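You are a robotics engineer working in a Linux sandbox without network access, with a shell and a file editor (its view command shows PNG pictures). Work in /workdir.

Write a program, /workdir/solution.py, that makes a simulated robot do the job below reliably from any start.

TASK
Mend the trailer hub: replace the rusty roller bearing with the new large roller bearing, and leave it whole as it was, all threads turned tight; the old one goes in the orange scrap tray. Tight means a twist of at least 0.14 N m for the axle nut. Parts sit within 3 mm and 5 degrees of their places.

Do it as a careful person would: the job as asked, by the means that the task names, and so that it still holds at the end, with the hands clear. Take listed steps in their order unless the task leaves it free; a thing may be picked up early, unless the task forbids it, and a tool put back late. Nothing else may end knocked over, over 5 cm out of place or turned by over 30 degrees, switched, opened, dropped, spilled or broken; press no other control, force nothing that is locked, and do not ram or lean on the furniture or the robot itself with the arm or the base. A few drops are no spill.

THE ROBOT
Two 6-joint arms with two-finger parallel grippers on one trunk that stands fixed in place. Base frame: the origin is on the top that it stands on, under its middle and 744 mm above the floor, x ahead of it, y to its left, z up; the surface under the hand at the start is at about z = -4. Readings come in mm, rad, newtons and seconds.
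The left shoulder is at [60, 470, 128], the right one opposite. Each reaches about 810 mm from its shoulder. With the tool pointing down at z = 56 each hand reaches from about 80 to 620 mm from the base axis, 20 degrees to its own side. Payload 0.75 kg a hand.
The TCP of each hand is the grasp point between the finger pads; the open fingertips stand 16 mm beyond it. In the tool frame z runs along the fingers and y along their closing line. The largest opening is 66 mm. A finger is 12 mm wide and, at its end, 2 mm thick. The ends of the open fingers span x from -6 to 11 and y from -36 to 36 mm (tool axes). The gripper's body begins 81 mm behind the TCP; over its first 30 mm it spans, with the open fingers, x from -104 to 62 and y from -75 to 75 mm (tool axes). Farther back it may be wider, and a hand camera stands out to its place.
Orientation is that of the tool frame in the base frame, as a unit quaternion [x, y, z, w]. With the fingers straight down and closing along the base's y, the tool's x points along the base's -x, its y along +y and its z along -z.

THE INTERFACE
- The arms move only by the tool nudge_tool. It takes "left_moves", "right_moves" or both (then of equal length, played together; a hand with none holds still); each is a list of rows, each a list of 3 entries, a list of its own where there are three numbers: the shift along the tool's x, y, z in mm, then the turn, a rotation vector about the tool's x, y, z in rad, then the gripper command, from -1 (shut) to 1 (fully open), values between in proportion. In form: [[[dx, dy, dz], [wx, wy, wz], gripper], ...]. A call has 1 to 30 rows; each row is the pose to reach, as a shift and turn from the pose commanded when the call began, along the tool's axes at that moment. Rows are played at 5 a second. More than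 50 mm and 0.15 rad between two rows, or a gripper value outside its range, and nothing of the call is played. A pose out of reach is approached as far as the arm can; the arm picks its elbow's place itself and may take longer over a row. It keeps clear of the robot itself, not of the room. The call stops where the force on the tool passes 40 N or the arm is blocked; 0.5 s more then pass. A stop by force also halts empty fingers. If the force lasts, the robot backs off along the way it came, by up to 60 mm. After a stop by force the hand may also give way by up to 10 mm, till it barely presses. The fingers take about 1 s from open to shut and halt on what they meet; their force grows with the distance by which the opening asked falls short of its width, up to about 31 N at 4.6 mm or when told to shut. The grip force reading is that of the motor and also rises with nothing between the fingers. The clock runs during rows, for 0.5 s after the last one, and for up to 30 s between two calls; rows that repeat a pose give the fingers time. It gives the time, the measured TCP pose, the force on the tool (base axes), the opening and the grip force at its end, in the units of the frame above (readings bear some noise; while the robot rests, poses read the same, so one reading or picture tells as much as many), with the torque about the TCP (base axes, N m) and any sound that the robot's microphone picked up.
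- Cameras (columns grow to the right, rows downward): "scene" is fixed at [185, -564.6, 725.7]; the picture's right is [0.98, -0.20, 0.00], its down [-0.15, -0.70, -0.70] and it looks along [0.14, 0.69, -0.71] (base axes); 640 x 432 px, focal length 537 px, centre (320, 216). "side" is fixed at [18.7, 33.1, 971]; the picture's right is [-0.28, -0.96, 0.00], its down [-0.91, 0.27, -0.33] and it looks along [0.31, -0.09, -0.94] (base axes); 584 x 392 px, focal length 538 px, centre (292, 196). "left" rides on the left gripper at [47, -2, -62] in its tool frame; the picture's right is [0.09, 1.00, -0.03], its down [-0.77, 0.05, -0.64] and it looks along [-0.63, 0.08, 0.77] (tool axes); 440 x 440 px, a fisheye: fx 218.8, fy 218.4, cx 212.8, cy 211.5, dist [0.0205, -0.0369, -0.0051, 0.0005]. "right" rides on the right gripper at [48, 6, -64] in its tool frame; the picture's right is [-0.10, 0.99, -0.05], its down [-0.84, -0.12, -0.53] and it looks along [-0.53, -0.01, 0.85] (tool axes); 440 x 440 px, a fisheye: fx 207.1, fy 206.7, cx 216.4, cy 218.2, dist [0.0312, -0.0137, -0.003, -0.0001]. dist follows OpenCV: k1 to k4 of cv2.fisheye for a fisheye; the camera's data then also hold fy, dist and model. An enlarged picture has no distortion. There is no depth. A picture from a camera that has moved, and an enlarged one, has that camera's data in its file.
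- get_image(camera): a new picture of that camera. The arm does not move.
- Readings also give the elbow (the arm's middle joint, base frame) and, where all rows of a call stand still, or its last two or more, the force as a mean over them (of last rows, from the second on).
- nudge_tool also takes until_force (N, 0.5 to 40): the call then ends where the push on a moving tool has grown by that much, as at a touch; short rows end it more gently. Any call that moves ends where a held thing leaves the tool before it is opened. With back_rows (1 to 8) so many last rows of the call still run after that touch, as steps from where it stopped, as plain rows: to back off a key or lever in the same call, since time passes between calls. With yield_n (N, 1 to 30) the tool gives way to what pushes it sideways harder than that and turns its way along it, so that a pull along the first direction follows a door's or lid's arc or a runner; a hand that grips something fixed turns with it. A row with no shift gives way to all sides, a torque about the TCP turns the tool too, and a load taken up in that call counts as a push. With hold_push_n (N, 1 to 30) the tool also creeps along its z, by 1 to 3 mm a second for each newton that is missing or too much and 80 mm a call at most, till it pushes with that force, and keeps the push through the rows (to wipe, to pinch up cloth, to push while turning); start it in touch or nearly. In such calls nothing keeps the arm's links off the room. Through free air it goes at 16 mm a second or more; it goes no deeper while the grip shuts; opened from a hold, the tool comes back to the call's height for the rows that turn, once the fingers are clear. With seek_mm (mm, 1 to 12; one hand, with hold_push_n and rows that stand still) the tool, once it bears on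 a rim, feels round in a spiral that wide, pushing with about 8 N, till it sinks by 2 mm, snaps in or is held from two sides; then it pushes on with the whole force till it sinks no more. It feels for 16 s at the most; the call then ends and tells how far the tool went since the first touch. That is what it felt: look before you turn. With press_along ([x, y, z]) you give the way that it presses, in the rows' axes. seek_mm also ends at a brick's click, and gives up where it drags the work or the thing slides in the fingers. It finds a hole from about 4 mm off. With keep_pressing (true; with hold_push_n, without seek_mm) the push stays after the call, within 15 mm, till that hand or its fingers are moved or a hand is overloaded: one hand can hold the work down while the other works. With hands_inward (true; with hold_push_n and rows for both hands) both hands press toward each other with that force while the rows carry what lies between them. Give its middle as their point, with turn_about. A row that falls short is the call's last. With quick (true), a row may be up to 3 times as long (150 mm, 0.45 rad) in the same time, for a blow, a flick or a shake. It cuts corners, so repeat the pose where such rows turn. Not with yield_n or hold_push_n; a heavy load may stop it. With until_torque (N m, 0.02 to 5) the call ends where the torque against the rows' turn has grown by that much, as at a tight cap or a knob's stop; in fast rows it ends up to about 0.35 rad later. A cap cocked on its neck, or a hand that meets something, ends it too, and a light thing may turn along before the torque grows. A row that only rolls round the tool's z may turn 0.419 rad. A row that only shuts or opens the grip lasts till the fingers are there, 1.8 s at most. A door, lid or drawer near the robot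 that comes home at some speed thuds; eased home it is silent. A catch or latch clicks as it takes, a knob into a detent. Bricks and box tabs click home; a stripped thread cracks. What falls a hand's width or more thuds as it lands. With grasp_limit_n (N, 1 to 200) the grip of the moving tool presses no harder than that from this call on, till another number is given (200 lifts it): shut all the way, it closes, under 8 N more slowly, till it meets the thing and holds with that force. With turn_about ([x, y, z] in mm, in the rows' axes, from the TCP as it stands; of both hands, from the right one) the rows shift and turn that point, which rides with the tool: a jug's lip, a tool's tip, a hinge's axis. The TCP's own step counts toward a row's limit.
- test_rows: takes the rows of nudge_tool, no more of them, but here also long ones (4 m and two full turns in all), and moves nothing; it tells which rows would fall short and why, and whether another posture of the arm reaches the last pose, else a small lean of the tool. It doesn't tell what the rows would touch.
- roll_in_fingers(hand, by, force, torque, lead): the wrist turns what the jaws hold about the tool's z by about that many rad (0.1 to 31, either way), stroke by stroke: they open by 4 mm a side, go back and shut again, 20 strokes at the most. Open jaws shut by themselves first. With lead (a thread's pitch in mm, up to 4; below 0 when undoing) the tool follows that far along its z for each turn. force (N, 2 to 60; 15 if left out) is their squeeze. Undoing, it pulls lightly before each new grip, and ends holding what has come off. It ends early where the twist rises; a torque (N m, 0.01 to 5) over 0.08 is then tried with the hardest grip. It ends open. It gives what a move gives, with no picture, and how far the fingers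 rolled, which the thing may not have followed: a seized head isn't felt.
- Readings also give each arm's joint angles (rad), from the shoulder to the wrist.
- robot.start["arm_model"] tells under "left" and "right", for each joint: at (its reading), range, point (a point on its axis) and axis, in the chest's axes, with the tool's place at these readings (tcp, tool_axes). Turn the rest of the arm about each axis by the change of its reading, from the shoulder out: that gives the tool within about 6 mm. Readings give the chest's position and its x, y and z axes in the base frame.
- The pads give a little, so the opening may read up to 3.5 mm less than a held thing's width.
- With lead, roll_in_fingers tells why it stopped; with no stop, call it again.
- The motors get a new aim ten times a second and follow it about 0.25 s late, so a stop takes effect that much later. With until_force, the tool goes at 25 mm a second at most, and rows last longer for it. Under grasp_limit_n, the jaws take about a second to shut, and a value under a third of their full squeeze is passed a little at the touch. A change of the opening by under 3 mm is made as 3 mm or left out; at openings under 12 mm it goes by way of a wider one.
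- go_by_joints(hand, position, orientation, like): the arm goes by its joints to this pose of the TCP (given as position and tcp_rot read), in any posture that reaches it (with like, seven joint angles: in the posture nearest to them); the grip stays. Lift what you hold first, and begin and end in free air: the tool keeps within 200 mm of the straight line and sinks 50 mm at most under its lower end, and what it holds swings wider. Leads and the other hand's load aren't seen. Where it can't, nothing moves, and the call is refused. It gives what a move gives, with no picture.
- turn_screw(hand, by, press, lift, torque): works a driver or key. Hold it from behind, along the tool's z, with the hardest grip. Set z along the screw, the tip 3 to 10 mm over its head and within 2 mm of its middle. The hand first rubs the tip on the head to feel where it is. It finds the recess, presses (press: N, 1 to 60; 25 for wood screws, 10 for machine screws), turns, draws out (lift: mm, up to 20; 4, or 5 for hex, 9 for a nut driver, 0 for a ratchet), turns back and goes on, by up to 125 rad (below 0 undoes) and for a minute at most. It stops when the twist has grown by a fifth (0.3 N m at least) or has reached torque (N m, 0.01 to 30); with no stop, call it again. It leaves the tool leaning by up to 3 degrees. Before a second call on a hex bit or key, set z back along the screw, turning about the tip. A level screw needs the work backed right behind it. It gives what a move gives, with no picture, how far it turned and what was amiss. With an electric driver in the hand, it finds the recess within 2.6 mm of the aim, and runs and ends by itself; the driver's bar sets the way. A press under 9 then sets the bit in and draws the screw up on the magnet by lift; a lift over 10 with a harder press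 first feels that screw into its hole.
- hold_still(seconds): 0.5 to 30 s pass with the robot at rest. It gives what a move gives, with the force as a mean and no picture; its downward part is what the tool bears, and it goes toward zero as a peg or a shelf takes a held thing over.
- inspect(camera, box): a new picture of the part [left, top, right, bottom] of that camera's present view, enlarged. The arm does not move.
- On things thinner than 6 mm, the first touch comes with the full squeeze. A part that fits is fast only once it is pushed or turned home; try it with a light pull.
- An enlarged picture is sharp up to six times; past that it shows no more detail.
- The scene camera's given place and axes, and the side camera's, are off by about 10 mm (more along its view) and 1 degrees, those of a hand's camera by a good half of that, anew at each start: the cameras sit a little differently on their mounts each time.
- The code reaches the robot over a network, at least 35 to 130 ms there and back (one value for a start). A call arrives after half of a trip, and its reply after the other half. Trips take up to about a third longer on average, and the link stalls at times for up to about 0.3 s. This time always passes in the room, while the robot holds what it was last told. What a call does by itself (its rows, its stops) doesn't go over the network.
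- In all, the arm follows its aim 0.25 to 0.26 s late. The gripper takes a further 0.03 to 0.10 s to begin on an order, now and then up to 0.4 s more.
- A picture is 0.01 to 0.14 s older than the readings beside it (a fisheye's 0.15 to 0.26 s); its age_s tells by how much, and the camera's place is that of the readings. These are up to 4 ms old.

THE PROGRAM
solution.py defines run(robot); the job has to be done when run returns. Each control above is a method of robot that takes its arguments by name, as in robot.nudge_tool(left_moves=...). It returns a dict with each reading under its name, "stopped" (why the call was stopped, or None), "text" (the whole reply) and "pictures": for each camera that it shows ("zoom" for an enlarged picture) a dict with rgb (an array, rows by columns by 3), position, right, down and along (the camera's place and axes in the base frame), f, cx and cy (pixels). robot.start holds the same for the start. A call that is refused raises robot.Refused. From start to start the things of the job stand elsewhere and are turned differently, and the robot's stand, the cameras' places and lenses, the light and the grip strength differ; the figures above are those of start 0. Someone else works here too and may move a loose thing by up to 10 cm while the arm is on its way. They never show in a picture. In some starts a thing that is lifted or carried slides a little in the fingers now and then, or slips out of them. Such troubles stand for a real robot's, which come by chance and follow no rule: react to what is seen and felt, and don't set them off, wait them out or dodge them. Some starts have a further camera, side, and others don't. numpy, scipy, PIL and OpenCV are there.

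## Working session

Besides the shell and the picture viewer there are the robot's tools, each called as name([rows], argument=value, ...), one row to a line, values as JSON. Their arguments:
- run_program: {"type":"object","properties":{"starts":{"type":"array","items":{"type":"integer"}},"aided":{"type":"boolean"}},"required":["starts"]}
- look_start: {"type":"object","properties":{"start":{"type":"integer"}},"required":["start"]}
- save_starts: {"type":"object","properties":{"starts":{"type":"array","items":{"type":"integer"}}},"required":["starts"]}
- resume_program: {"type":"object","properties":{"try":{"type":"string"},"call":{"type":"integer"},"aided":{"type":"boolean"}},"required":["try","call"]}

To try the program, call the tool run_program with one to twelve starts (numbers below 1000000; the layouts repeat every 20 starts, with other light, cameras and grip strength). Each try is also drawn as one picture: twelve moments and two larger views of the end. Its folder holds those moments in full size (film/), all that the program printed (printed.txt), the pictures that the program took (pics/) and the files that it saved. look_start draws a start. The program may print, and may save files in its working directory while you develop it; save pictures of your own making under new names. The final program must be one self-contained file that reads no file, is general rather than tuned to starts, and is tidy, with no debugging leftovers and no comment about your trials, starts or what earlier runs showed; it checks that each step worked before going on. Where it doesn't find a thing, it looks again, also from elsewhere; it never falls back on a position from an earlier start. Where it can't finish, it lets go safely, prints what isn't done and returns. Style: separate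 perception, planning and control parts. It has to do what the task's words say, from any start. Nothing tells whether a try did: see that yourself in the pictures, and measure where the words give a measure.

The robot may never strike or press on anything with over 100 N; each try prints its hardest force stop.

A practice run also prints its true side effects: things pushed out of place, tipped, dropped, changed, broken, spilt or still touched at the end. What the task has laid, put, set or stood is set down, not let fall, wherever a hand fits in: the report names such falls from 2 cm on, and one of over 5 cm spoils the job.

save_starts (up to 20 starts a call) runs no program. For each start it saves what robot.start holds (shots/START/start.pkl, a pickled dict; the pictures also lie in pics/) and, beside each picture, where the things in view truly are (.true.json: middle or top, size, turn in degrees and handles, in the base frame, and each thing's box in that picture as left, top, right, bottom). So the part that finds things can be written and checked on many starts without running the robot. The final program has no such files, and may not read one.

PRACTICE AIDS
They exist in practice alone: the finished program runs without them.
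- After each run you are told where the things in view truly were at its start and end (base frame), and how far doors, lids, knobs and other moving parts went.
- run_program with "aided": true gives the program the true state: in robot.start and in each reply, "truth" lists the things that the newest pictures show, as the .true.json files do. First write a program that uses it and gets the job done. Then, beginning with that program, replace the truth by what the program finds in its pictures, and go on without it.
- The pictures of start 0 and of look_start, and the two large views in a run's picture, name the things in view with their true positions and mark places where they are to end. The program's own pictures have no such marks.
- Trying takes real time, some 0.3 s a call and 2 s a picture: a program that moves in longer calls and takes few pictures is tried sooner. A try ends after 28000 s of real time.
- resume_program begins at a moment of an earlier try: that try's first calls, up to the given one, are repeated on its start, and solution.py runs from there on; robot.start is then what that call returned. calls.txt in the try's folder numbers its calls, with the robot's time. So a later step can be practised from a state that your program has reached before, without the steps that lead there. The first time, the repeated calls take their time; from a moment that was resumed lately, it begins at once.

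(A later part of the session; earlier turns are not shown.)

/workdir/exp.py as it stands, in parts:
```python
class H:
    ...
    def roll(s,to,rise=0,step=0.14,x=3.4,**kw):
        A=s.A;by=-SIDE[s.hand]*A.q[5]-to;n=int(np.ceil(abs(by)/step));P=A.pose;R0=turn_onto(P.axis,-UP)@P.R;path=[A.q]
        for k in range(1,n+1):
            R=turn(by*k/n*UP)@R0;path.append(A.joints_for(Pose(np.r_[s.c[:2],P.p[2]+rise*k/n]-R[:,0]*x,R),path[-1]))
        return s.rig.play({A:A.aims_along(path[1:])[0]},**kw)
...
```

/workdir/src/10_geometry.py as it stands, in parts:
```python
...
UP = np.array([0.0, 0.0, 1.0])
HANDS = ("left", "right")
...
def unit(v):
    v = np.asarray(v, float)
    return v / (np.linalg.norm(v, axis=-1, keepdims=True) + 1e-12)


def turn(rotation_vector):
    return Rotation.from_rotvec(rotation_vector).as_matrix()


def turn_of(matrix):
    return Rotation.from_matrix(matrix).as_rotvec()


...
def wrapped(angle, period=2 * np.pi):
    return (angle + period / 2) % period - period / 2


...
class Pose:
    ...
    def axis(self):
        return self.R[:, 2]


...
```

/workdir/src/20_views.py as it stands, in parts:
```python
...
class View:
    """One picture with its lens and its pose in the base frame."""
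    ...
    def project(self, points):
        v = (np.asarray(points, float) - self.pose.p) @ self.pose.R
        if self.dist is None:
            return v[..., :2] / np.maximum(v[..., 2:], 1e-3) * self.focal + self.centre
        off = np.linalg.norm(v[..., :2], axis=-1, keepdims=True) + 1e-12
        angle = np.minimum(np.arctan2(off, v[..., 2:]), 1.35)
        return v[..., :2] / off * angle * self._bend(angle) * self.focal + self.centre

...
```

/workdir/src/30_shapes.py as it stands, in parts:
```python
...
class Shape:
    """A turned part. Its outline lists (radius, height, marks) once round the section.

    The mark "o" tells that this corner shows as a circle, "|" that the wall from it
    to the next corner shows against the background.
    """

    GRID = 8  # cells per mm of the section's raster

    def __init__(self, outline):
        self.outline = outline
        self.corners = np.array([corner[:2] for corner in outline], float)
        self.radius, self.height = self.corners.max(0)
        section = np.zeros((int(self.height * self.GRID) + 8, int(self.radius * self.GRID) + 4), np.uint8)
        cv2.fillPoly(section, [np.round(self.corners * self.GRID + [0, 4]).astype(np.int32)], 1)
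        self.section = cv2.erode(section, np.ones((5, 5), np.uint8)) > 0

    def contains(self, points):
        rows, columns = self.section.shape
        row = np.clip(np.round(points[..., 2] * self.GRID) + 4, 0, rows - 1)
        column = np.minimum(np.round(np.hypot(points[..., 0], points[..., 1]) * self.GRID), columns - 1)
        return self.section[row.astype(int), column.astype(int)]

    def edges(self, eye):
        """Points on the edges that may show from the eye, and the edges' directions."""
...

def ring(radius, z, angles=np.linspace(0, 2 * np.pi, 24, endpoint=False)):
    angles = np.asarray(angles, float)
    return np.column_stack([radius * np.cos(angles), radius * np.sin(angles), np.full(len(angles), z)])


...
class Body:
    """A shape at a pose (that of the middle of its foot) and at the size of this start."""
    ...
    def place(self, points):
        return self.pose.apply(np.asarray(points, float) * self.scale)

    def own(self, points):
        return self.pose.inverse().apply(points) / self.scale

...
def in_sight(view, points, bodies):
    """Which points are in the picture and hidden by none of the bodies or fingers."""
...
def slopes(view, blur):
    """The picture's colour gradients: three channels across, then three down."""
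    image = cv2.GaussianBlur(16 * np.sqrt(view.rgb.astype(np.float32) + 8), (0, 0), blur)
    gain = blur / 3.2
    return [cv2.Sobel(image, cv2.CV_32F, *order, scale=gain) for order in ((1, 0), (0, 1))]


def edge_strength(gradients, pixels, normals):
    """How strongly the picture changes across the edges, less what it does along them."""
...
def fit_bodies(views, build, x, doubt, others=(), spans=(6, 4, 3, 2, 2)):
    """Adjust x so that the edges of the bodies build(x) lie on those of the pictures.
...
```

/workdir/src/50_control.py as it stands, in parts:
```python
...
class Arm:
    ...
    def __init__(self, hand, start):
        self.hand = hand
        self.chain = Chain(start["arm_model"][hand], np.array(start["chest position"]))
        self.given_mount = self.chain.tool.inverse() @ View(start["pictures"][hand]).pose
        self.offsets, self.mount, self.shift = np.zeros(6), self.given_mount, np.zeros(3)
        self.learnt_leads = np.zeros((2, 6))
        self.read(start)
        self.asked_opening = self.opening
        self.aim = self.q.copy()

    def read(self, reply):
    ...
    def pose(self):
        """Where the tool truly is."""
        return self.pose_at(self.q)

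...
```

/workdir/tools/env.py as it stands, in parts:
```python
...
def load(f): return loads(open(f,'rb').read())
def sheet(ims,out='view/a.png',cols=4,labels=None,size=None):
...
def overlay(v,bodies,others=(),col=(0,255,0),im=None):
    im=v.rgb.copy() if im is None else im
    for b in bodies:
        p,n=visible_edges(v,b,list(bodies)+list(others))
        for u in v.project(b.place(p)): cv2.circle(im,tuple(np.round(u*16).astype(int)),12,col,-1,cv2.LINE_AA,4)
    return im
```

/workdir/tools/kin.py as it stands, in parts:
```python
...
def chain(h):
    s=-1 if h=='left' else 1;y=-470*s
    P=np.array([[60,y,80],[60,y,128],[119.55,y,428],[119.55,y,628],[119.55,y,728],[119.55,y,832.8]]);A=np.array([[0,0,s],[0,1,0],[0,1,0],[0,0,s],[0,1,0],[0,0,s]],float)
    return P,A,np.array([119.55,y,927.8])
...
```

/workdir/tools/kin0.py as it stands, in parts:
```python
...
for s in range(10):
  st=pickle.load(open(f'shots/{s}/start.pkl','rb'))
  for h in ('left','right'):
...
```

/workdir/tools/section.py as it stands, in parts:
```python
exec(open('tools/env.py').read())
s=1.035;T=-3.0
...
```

View /workdir/view/a.png

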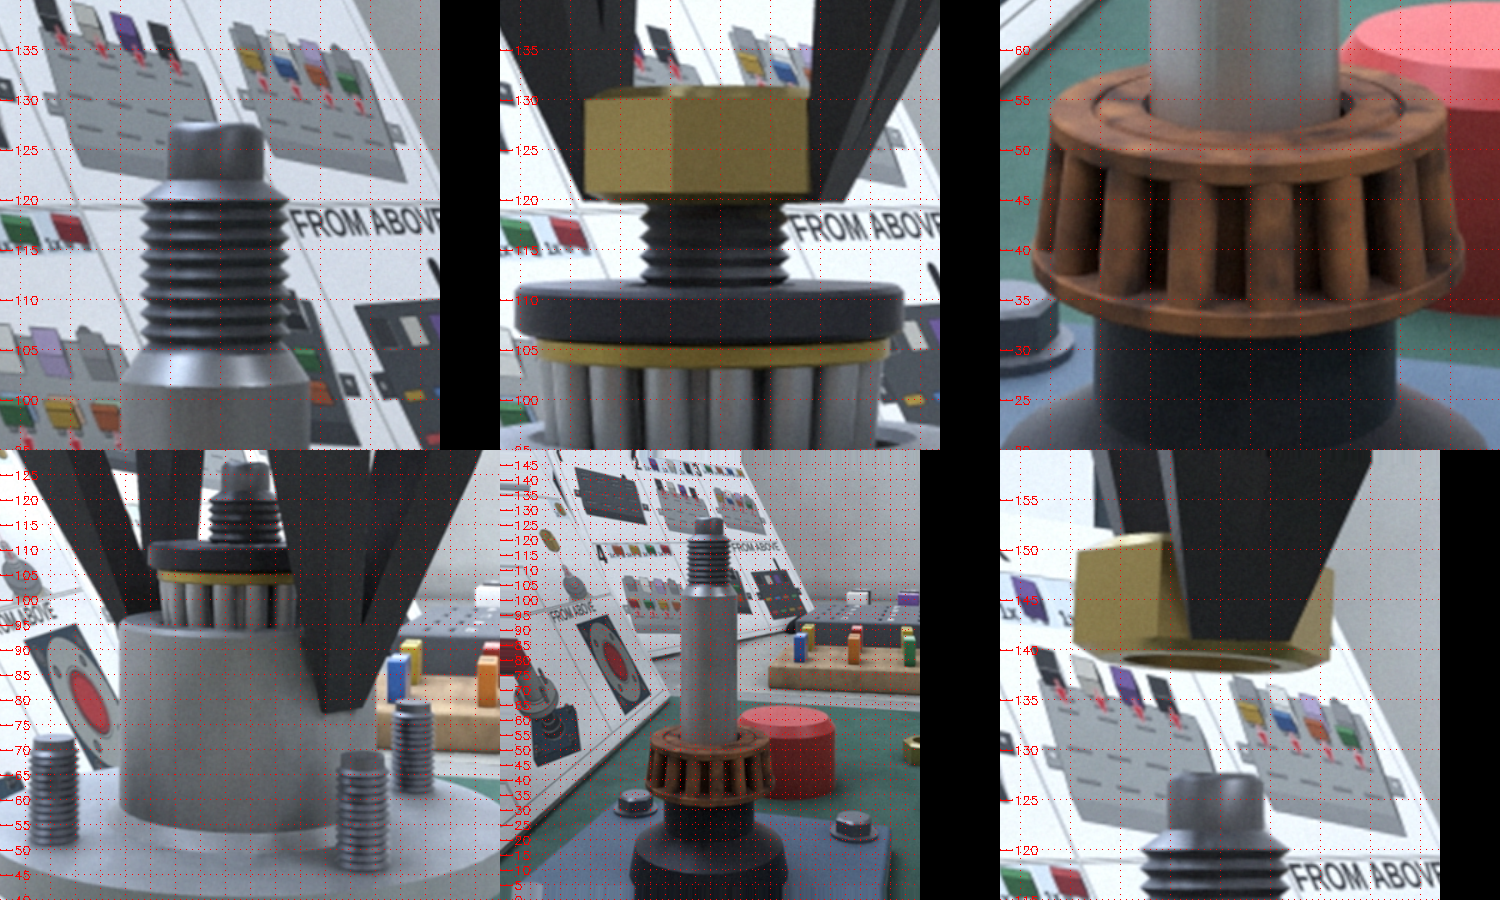

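```bash
cd /workdir && cat > tools/col.py <<'E'
exec(open('tools/env.py').read())
import json
def wb(v):
    y,x=np.mgrid[:440,:440];p=v.rgb[np.hypot(x-v.centre[0],y-v.centre[1])<195].astype(float);p=p[(p.min(1)>70)&(p.max(1)<245)]
    l=np.log(p);l-=l.mean(1,keepdims=True);c=np.median(l,0)
    for _ in range(4): c=l[np.linalg.norm(l-c,axis=1)<0.1].mean(0)
    return np.exp(-c)
for s in range(10):
    st=pickle.load(open(f'shots/{s}/start.pkl','rb'))
    for cam in HANDS:
        v=View(st['pictures'][cam]);g=wb(v);hsv=cv2.cvtColor((v.rgb*g/255).astype(np.float32),cv2.COLOR_RGB2HSV)
        d=json.load(open(glob.glob(f'shots/{s}/pics/*{cam}.true.json')[0]));out=f'{s}{cam[0]} {g}'
        for t in (d if isinstance(d,list) else d['things']):
            if t['name'] in('dust cap','large roller bearing','orange scrap tray'):
                l,tp,r,b=[int(k) for k in t['box']];p=hsv[max(tp,0):b,max(l,0):r].reshape(-1,3).copy();p[:,0]=wrapped(p[:,0],360)
                m=(p[:,1]>0.25)&(np.abs(p[:,0]-20)<50)&(p[:,2]>0.25)
                if m.sum()>15: q=np.percentile(p[m],[15,50,85],axis=0);out+=f" |{t['name'][:4]} H{q[:,0].round().astype(int)} S{(q[:,1]*100).astype(int)} V{q[1,2]:.1f}"
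        p=hsv.reshape(-1,3);m=(p[:,1]>0.15)&(np.abs(p[:,0]-145)<50)&(p[:,2]>0.15);out+=f' mat{np.median(p[m],0).round(2)}'
        print(' '.join(out.split()).replace('[ ','['))
E
python3 tools/col.py; python3 - <<'E'
exec(open('/workdir/tools/env.py').read())
V=load('runs/025_start3/views.pkl');print([(tuple(v.size),int(v.focal[0])) for v in V[:9]]);rig=load('runs/025_start3/state_299.pkl');print(rig.arms['right'].chain.limits.T)
E
```

```text
0l [0.94 0.98 1.08] |dust H[-15 -9 -4] S[43 49 66] V0.7 |oran H[22 24 26] S[58 67 76] V0.7 mat[143.24 0.25 0.42]
0r [0.99 0.97 1.04] |larg H[48 51 62] S[26 30 39] V0.6 |dust H[-12 -8 -4] S[46 51 64] V0.7 |oran H[22 24 26] S[60 72 76] V0.7 mat[138.06 0.23 0.44]
1l [0.98 0.99 1.03] |larg H[58 63 68] S[27 29 34] V0.3 |dust H[-7 -4 3] S[42 45 67] V0.8 |oran H[23 25 27] S[57 66 71] V0.7 mat[187.46 0.33 0.5 ]
1r [1.02 0.99 0.98] |larg H[55 58 62] S[26 29 34] V0.5 |dust H[1 2 3] S[42 62 71] V0.6 |oran H[23 25 26] S[56 75 78] V0.8 mat[184.83 0.36 0.52]
2l [1.02 1.01 0.97] |larg H[55 59 63] S[25 27 30] V0.5 |dust H[4 6 9] S[35 40 71] V1.0 |oran H[19 21 25] S[51 56 67] V0.9 mat[183.95 0.23 0.62]
2r [1.04 0.96 1. ] |larg H[51 53 58] S[27 32 38] V0.9 |dust H[8 9 11] S[56 62 71] V1.0 |oran H[22 24 26] S[61 73 79] V0.8 mat[179.24 0.23 0.57]
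3l [1.02 1.02 0.96] |larg H[51 55 62] S[26 31 36] V0.6 |dust H[-3 1 3] S[36 52 67] V0.7 |oran H[25 27 29] S[60 66 70] V0.8 mat[165.99 0.31 0.48]
3r [0.98 1.01 1.01] |larg H[45 47 56] S[32 38 42] V0.6 |dust H[-6 -5 -3] S[51 61 66] V0.6 |oran H[22 23 25] S[64 68 73] V0.6 mat[156.64 0.32 0.38]
4l [0.97 0.99 1.04] |larg H[55 58 63] S[27 29 33] V0.4 |dust H[-14 -11 -4] S[46 51 66] V0.9 |oran H[18 19 22] S[59 68 75] V0.7 mat[157.9 0.25 0.47]
4r [0.99 0.99 1.02] |larg H[57 58 65] S[25 27 29] V0.6 |dust H[-1 0 2] S[49 58 65] V0.8 |oran H[22 25 27] S[53 72 76] V0.7 mat[163.62 0.22 0.54]
5l [1.04 0.97 0.98] |larg H[47 52 62] S[27 30 34] V0.6 |dust H[-12 -8 -5] S[45 49 67] V0.8 |oran H[18 20 22] S[54 59 66] V0.7 mat[153.1 0.25 0.46]
5r [1.2 0.86 0.97] |larg H[-19 6 21] S[27 28 38] V1.2 |dust H[-17 -12 -5] S[34 49 65] V1.2 |oran H[7 15 22] S[33 60 70] V1.2 mat[103.48 0.32 0.65]
6l [1.02 0.98 1. ] |dust H[-7 -4 3] S[45 49 69] V0.8 |oran H[24 25 27] S[62 68 72] V0.7 mat[178.02 0.35 0.43]
6r [1.03 1. 0.97] |larg H[54 56 61] S[26 31 38] V0.6 |dust H[1 2 4] S[53 64 71] V0.7 |oran H[24 26 28] S[66 76 80] V0.7 mat[175.11 0.34 0.47]
7l [1.01 1.01 0.98] |larg H[50 52 61] S[26 30 36] V0.7 |dust H[-6 -4 0] S[47 49 64] V0.8 |oran H[23 25 27] S[60 66 73] V0.7 mat[162.99 0.31 0.56]
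7r [1.01 1.03 0.96] |larg H[46 48 58] S[29 34 38] V0.7 |dust H[-7 -7 -5] S[52 58 63] V0.9 |oran H[21 23 25] S[59 66 72] V0.7 mat[155.16 0.3 0.61]
8l [0.96 0.99 1.05] |larg H[49 52 57] S[26 32 39] V0.5 |dust H[-3 1 8] S[45 52 76] V0.9 |oran H[22 24 26] S[61 71 75] V0.8 mat[188.75 0.32 0.56]
8r [1.04 0.99 0.97] |larg H[45 47 50] S[27 34 37] V0.7 |dust H[-2 -1 1] S[52 58 63] V0.9 |oran H[21 22 24] S[58 66 69] V0.8 mat[184.55 0.28 0.58]
9l [0.95 1.02 1.03] |larg H[54 58 66] S[26 29 34] V0.3 |dust H[-10 -6 0] S[49 54 68] V0.6 |oran H[21 23 25] S[62 71 77] V0.6 mat[149.67 0.36 0.32]
9r [1.04 1. 0.96] |larg H[52 54 61] S[27 32 38] V0.8 |dust H[-6 -4 -1] S[44 56 63] V0.7 |oran H[22 24 26] S[63 72 78] V0.8 mat[146.7 0.34 0.47]
[((np.int64(440), np.int64(440)), 683), ((np.int64(440), np.int64(440)), 134), ((np.int64(440), np.int64(440)), 529), ((np.int64(440), np.int64(440)), 797), ((np.int64(440), np.int64(440)), 1641), ((np.int64(440), np.int64(440)), 1641), ((np.int64(440), np.int64(440)), 548), ((np.int64(440), np.int64(440)), 1401), ((np.int64(440), np.int64(440)), 1404)]
[[-3.05 -1.82  0.03 -3.05 -1.83 -3.05]
 [ 3.05  1.22  3.11  3.05  2.2   3.05]]
```

```bash
cd /workdir && python3 - <<'E'
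s=open('src/30_shapes.py').read()
s=s.replace('''    The mark "o" tells that this corner shows as a circle, "|" that the wall from it
    to the next corner shows against the background.
    """

    GRID = 8  # cells per mm of the section's raster

    def __init__(self, outline):
        self.outline = outline
''','''    The mark "o" tells that this corner shows as a circle. Of the face from it to the next
    corner, "|" tells that it shows against the background, "*" that it has the part's paint.
    """

    GRID = 8      # cells per mm of the section's raster
    PERIOD = 0.0  # the turn after which it looks the same again; zero if it is round

    def __init__(self, paint, outline):
        self.paint, self.outline = paint, outline
''')
s=s.replace('''        self.section = cv2.erode(section, np.ones((5, 5), np.uint8)) > 0
''','''        self.section = cv2.erode(section, np.ones((5, 5), np.uint8)) > 0
        rings, painted = [], []
        for a, b, (_, _, marks) in zip(self.corners, np.roll(self.corners, -1, 0), outline):
            count = int(np.linalg.norm(b - a) / 5) + 1
            for r, z in a + (np.arange(count)[:, None] + 0.5) / count * (b - a):
                rings.append(ring(r, z))
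                painted.append("*" in marks)
        self.skin, self.painted = np.vstack(rings), np.repeat(painted, len(rings[0]))
''')
s=s.replace('''def ring(radius, z,''','''class NutShape(Shape):
    """A turned part with six flats; a corner lies on its x axis."""

    PERIOD = np.pi / 3

    def __init__(self, paint, outline):
        super().__init__(paint, outline)
        self.skin[:, :2] /= np.maximum(self._beyond_flats(self.skin), 1)[:, None]

    def _beyond_flats(self, points):
        normals = ring(1, 0, np.radians([30, 90, 150]))
        return np.abs(points @ normals.T).max(-1) / (self.radius * np.cos(np.pi / 6))

    def contains(self, points):
        return super().contains(points) & (self._beyond_flats(points) < 0.97)

    def edges(self, eye):
        low, high = (ring(self.radius, z, np.arange(6) * self.PERIOD) for z in (0.5, self.height - 0.5))
        a, b = np.vstack([low, high, low]), np.vstack([np.roll(low, 1, 0), np.roll(high, 1, 0), high])
        points, directions = super().edges(eye)
        return (np.vstack([points] + [a + part * (b - a) for part in np.linspace(0.15, 0.85, 7)]),
                np.vstack([directions] + [unit(b - a)] * 7))


class HubShape(Shape):
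    """A turned part with four wheel studs, one of them on its x axis."""

    PERIOD = np.pi / 2
    STUD_CIRCLE, STUD_RADIUS, STUD_TOP = 40.5, 3.7, 35.0

    def __init__(self, paint, outline):
        super().__init__(paint, outline)
        middles = ring(self.STUD_CIRCLE, 0, np.arange(4) * self.PERIOD)
        self.stud_tops = np.vstack([ring(self.STUD_RADIUS, self.STUD_TOP) + middle for middle in middles])
        self.skin = np.vstack([self.skin, self.stud_tops])
        self.painted = np.zeros(len(self.skin), bool)

    def edges(self, eye):
        points, directions = super().edges(eye)
        return np.vstack([points, self.stud_tops]), np.vstack([directions] + [np.cross(UP, ring(1, 0))] * 4)


def ring(radius, z,''')
open('src/30_shapes.py','w').write(s)
E
cat > tools/dims.py <<'E'
exec(open('tools/env.py').read())
s=1.035;T=-3.0;c=np.array([333.2,-76.6,T])
def VV(r,ks): V=load(f'runs/{r}_start3/views.pkl');return [V[k] for k in ks]
def free(name,views,items,cls={},others=()):
    # items: (outline, xyz, yaw, [(corner,col),...])
    def build(x):
        out=[];i=0
        for j,(o,p,yaw,fr) in enumerate(items):
            o=[list(k) for k in o];P=Pose(np.array(p)+x[i:i+3],turn((yaw+x[i+3]/30)*UP));i+=4
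            for ks,col in fr:
                for k in ks: o[k][col]+=x[i]
                i+=1
            C=cls.get(j,Shape)
            if C is HubShape: HubShape.STUD_CIRCLE,HubShape.STUD_RADIUS,HubShape.STUD_TOP=np.array([40.5,3.7,35])+x[-3:]
            out.append(Body(C(None,o),P,s))
        return out
    n=sum(4+len(i[3]) for i in items)+3
    F=fit_bodies(views,build,np.zeros(n),[2]*n,others,spans=(14,10,8,6,4,3,3,2,2))
    print(name,round(F.support,2),F.x[-3:])
    for b in F.bodies: print('   ',b.pose.p,'seat',round((b.pose.p[2]-T)/s,1),'yaw',np.degrees(turn_of(b.pose.R)[2]).round(),' '.join(f'({r:.1f},{z:.1f}{m})' for r,z,m in b.shape.outline))
    return [overlay(v,F.bodies,others) for v in views]
ims=[]
B=[(10.1,0,'o'),(21.7,0,'o'),(21.7,2,'o'),(19.8,14,'o'),(19.8,16,'o'),(15.5,16,'o'),(10.9,16,'o'),(10.1,15.2,'o')]
ims+=free('bearing',VV('026',[1,2]),[(B,[227,-175,T],0,[([0,7],0),([1,2],0),([3,4],0),([5],0),([6],0),([2],1),([3],1)])])
ims+=free('rusty',VV('026',[0]),[(B,[328.5,-289,T],0,[([0,7],0),([1,2],0),([3,4],0),([5],0),([6],0)])])
Hb=[(21,0,''),(25.5,0,''),(25.5,7.5,''),(52.5,7.5,''),(52.5,15.5,'o'),(25.5,15.5,''),(25.5,53.8,'o'),(19.5,53.8,'')]
W=[(8.5,0,''),(19.3,0,'o'),(19.3,4.5,'o'),(8.5,4.8,'o')]
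ims+=free('hub',VV('025',[2])+VV('027',[0]),[(Hb,[190,-59,T],np.radians(-76+45),[([3,4],0),([6],0),([6,7],1)]),(W,[190.5,-58.5,T+67],0,[([0,3],0),([1,2],0)])],{0:HubShape})
N=[(8,0,'o'),(13.05,0,''),(13.05,11.5,''),(8,11.5,'o')]
V=VV('032',range(7))
ims+=free('stack',V,[(Hb,c+[-.5,0,44],np.radians(-93+45),[([3,4],0),([6],0),([6,7],1)]),(W,c+[-.5,0,111],0,[([1,2],0)]),(N,c+[0,0,116],np.radians(68),[([0,3],0),([1,2],0),([2,3],1)])],{0:HubShape,2:NutShape})[:3]
S=[(0,10,''),(26,10,'o'),(26,20,'o'),(15,25,''),(15,38.6,''),(9.3,38.6,'|'),(9.3,102,'o'),(7.4,106,'|'),(7.4,120.7,'o'),(4.8,122.7,'o'),(4.8,128,'o'),(0,128.3,'')]
ims+=free('spindle',VV('025',[6,7,8]),[(S,c,0,[([1,2],0),([5,6],0),([7,8],0),([9,10],0),([2],1),([6],1),([8],1)]),(B,c+[0,0,40],0,[])])[:3]
sheet(ims,cols=5,size=310)
E
python3 tools/dims.py
```

```text
bearing 0.73 [0. 0. 0.]
    [ 227.57 -176.64   -2.42] seat 0.6 yaw 0.0 (10.1,0.0o) (21.7,0.0o) (21.7,2.0o) (19.8,14.0o) (19.8,16.0o) (15.5,16.0o) (10.9,16.0o) (10.1,15.2o)
rusty 0.62 [0. 0. 0.]
    [ 329.38 -289.14   -1.33] seat 1.6 yaw -0.0 (10.1,0.0o) (21.7,0.0o) (21.7,2.0o) (19.8,14.0o) (19.8,16.0o) (15.5,16.0o) (10.9,16.0o) (10.1,15.2o)
hub 0.87 [0. 0. 0.]
    [189.84 -60.3   -4.23] seat -1.2 yaw -30.0 (21.0,0.0) (25.5,0.0) (25.5,7.5) (52.5,7.5) (52.5,15.5o) (25.5,15.5) (25.5,53.8o) (19.5,53.8)
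    [190.82 -59.13  62.86] seat 63.6 yaw -1.0 (8.5,0.0) (19.3,0.0o) (19.3,4.5o) (8.5,4.8o)
stack 0.48 [0. 0. 0.]
    [332.37 -77.22  40.5 ] seat 42.0 yaw -48.0 (21.0,0.0) (25.5,0.0) (25.5,7.5) (52.5,7.5) (52.5,15.5o) (25.5,15.5) (25.5,53.8o) (19.5,53.8)
    [332.36 -76.93 108.31] seat 107.5 yaw -0.0 (8.5,0.0) (19.3,0.0o) (19.3,4.5o) (8.5,4.8o)
    [332.94 -76.73 112.98] seat 112.1 yaw 68.0 (8.0,0.0o) (13.1,0.0) (13.1,11.5) (8.0,11.5o)
spindle 0.66 [0. 0. 0.]
    [332.84 -77.35  -0.8 ] seat 2.1 yaw -1.0 (0.0,10.0) (26.0,10.0o) (26.0,20.0o) (15.0,25.0) (15.0,38.6) (9.3,38.6|) (9.3,102.0o) (7.4,106.0|) (7.4,120.7o) (4.8,122.7o) (4.8,128.0o) (0.0,128.3)
    [332.99 -77.39  38.33] seat 39.9 yaw 0.0 (10.1,0.0o) (21.7,0.0o) (21.7,2.0o) (19.8,14.0o) (19.8,16.0o) (15.5,16.0o) (10.9,16.0o) (10.1,15.2o)
```

View /workdir/view/a.png

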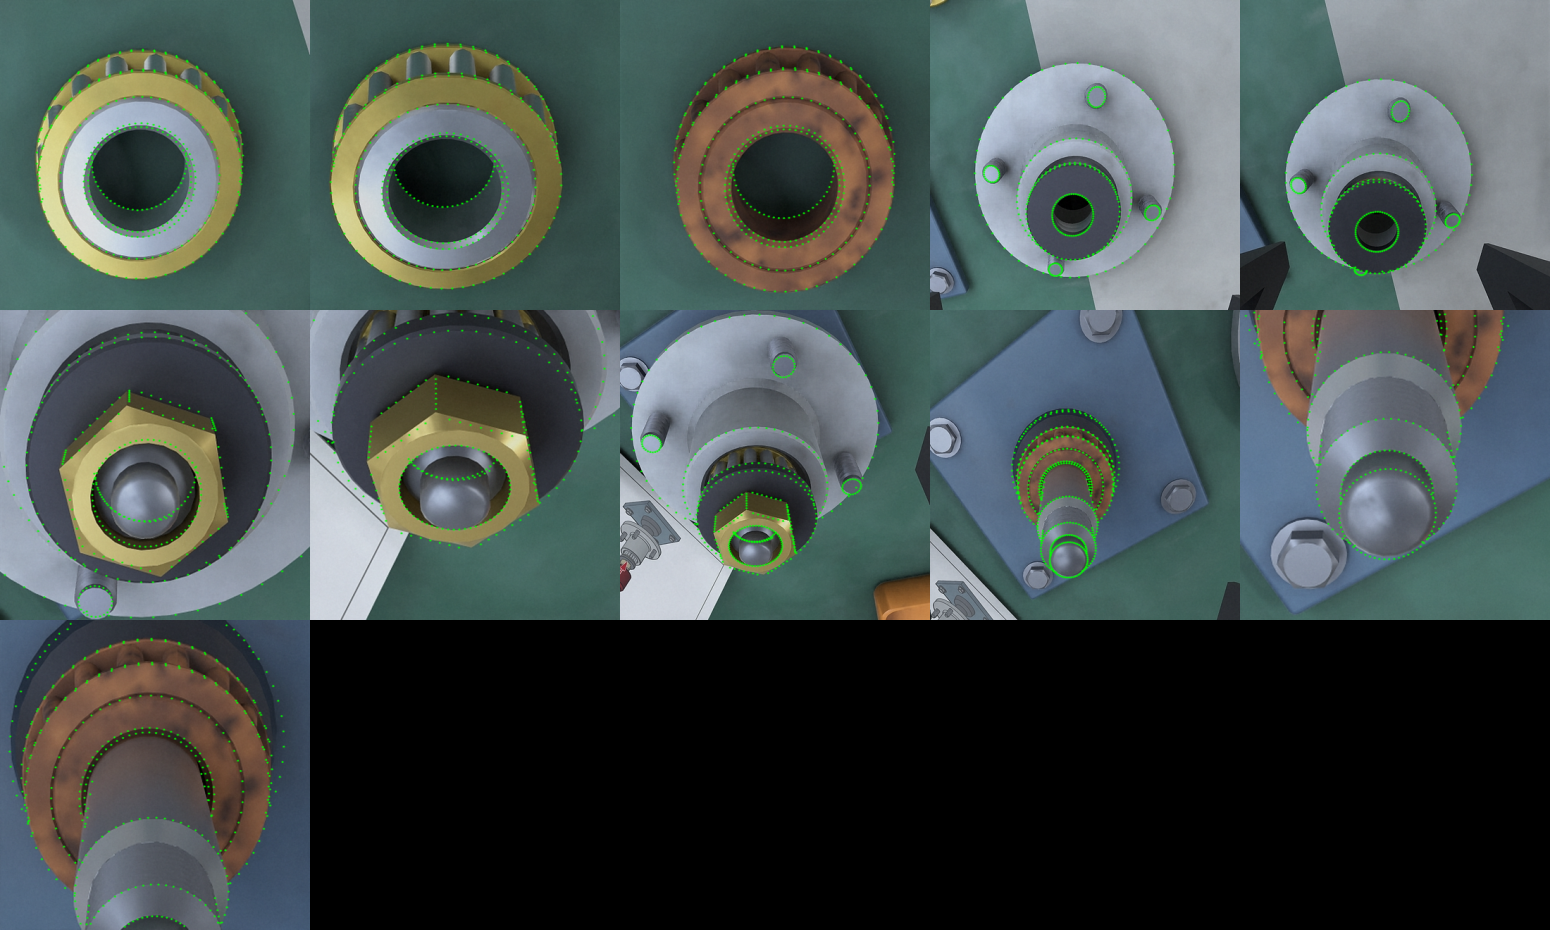

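```bash
cd /workdir && python3 - <<'E'
s=open('tools/dims.py').read()
s=s.replace("    print(name,round","""    x=F.x.copy()
    for blur,st in ((3,.4),(2,.25),(1.3,.15),(1.3,.1),(1.3,.1)):
        G=[slopes(v,blur) for v in views];bs=build(x)
        M=[[in_sight(v,b.place(b.shape.edges(b.own(v.pose.p))[0]),bs) for b in bs] for v in views]
        def score(x):
            t=0;bs=build(x)
            for v,g,ms in zip(views,G,M):
                for b,m in zip(bs,ms):
                    p,d=b.shape.edges(b.own(v.pose.p))
                    if len(p)!=len(m): return -1
                    p,d=p[m],d[m]
                    if len(p):
                        u=v.project(b.place(p));a=unit(v.project(b.place(p+.1*d))-u);e=edge_strength(g,u,a[:,::-1]*[1,-1])[1];t+=np.sqrt(e+2).sum()
            return t
        best=score(x)
        for _ in range(3):
          for i in range(n):
            for sg in (1,-1):
                for _ in range(3):
                    y=x.copy();y[i]+=sg*st;sc=score(y)
                    if sc>best+1e-3: best,x=sc,y
                    else: break
    F=fit_bodies(views,lambda y:build(x),[0],[1],others,spans=(2,));F.x=x
    print(name,round""")
s=s.replace("(19.3,0,'o'),(19.3,4.5,'o'),(8.5,4.8,'o')","(19.3,0.4,'o'),(19.3,4.4,'o'),(8.5,4.8,'o')").replace("(13.05,11.5,''),(8,11.5,'o')]","(13.05,11.5,''),(8,11.5,'o')]")
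open('tools/dims.py','w').write(s)
E
time python3 tools/dims.py
```

```text
bearing 0.87 [0. 0. 0.]
    [ 227.57 -176.64   -2.52] seat 0.5 yaw 0.0 (9.9,0.0o) (21.7,0.0o) (21.7,1.6o) (19.8,16.2o) (19.8,16.0o) (15.3,16.0o) (9.7,16.0o) (9.9,15.2o)
rusty 0.91 [0. 0. 0.]
    [ 329.38 -289.14   -0.83] seat 2.1 yaw 1.0 (9.8,0.0o) (21.7,0.0o) (21.7,2.0o) (19.8,14.0o) (19.8,16.0o) (15.7,16.0o) (9.7,16.0o) (9.8,15.2o)
hub 0.87 [ 0.3 -0.1  0.3]
    [189.84 -60.3   -4.37] seat -1.3 yaw -30.0 (21.0,0.0) (25.5,0.0) (25.5,7.5) (52.4,7.5) (52.4,15.5o) (25.5,15.5) (25.5,54.5o) (19.5,54.5)
    [190.65 -59.21  62.85] seat 63.6 yaw 1.0 (8.4,0.0) (19.4,0.4o) (19.4,4.4o) (8.4,4.8o)
stack 0.51 [ 0.55 -0.1  -0.4 ]
    [332.22 -77.27  40.6 ] seat 42.1 yaw -48.0 (21.0,0.0) (25.5,0.0) (25.5,7.5) (52.4,7.5) (52.4,15.5o) (25.5,15.5) (25.6,53.8o) (19.5,53.8)
    [332.38 -76.91 108.32] seat 107.6 yaw 3.0 (8.5,0.0) (19.3,0.4o) (19.3,4.4o) (8.5,4.8o)
    [332.84 -76.98 113.23] seat 112.3 yaw 69.0 (8.0,0.0o) (12.9,0.0) (12.9,11.4) (8.0,11.4o)
spindle 0.7 [0. 0. 0.]
    [332.84 -77.35  -0.95] seat 2.0 yaw -3.0 (0.0,10.0) (26.8,10.0o) (26.8,11.0o) (15.0,25.0) (15.0,38.6) (9.3,38.6|) (9.3,102.7o) (7.4,106.0|) (7.4,120.9o) (4.8,122.7o) (4.8,128.0o) (0.0,128.3)
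    [333.04 -77.49  38.13] seat 39.7 yaw -2.0 (10.1,0.0o) (21.7,0.0o) (21.7,2.0o) (19.8,14.0o) (19.8,16.0o) (15.5,16.0o) (10.9,16.0o) (10.1,15.2o)
real	0m8.742s
user	0m8.555s
sys	0m0.148s
```

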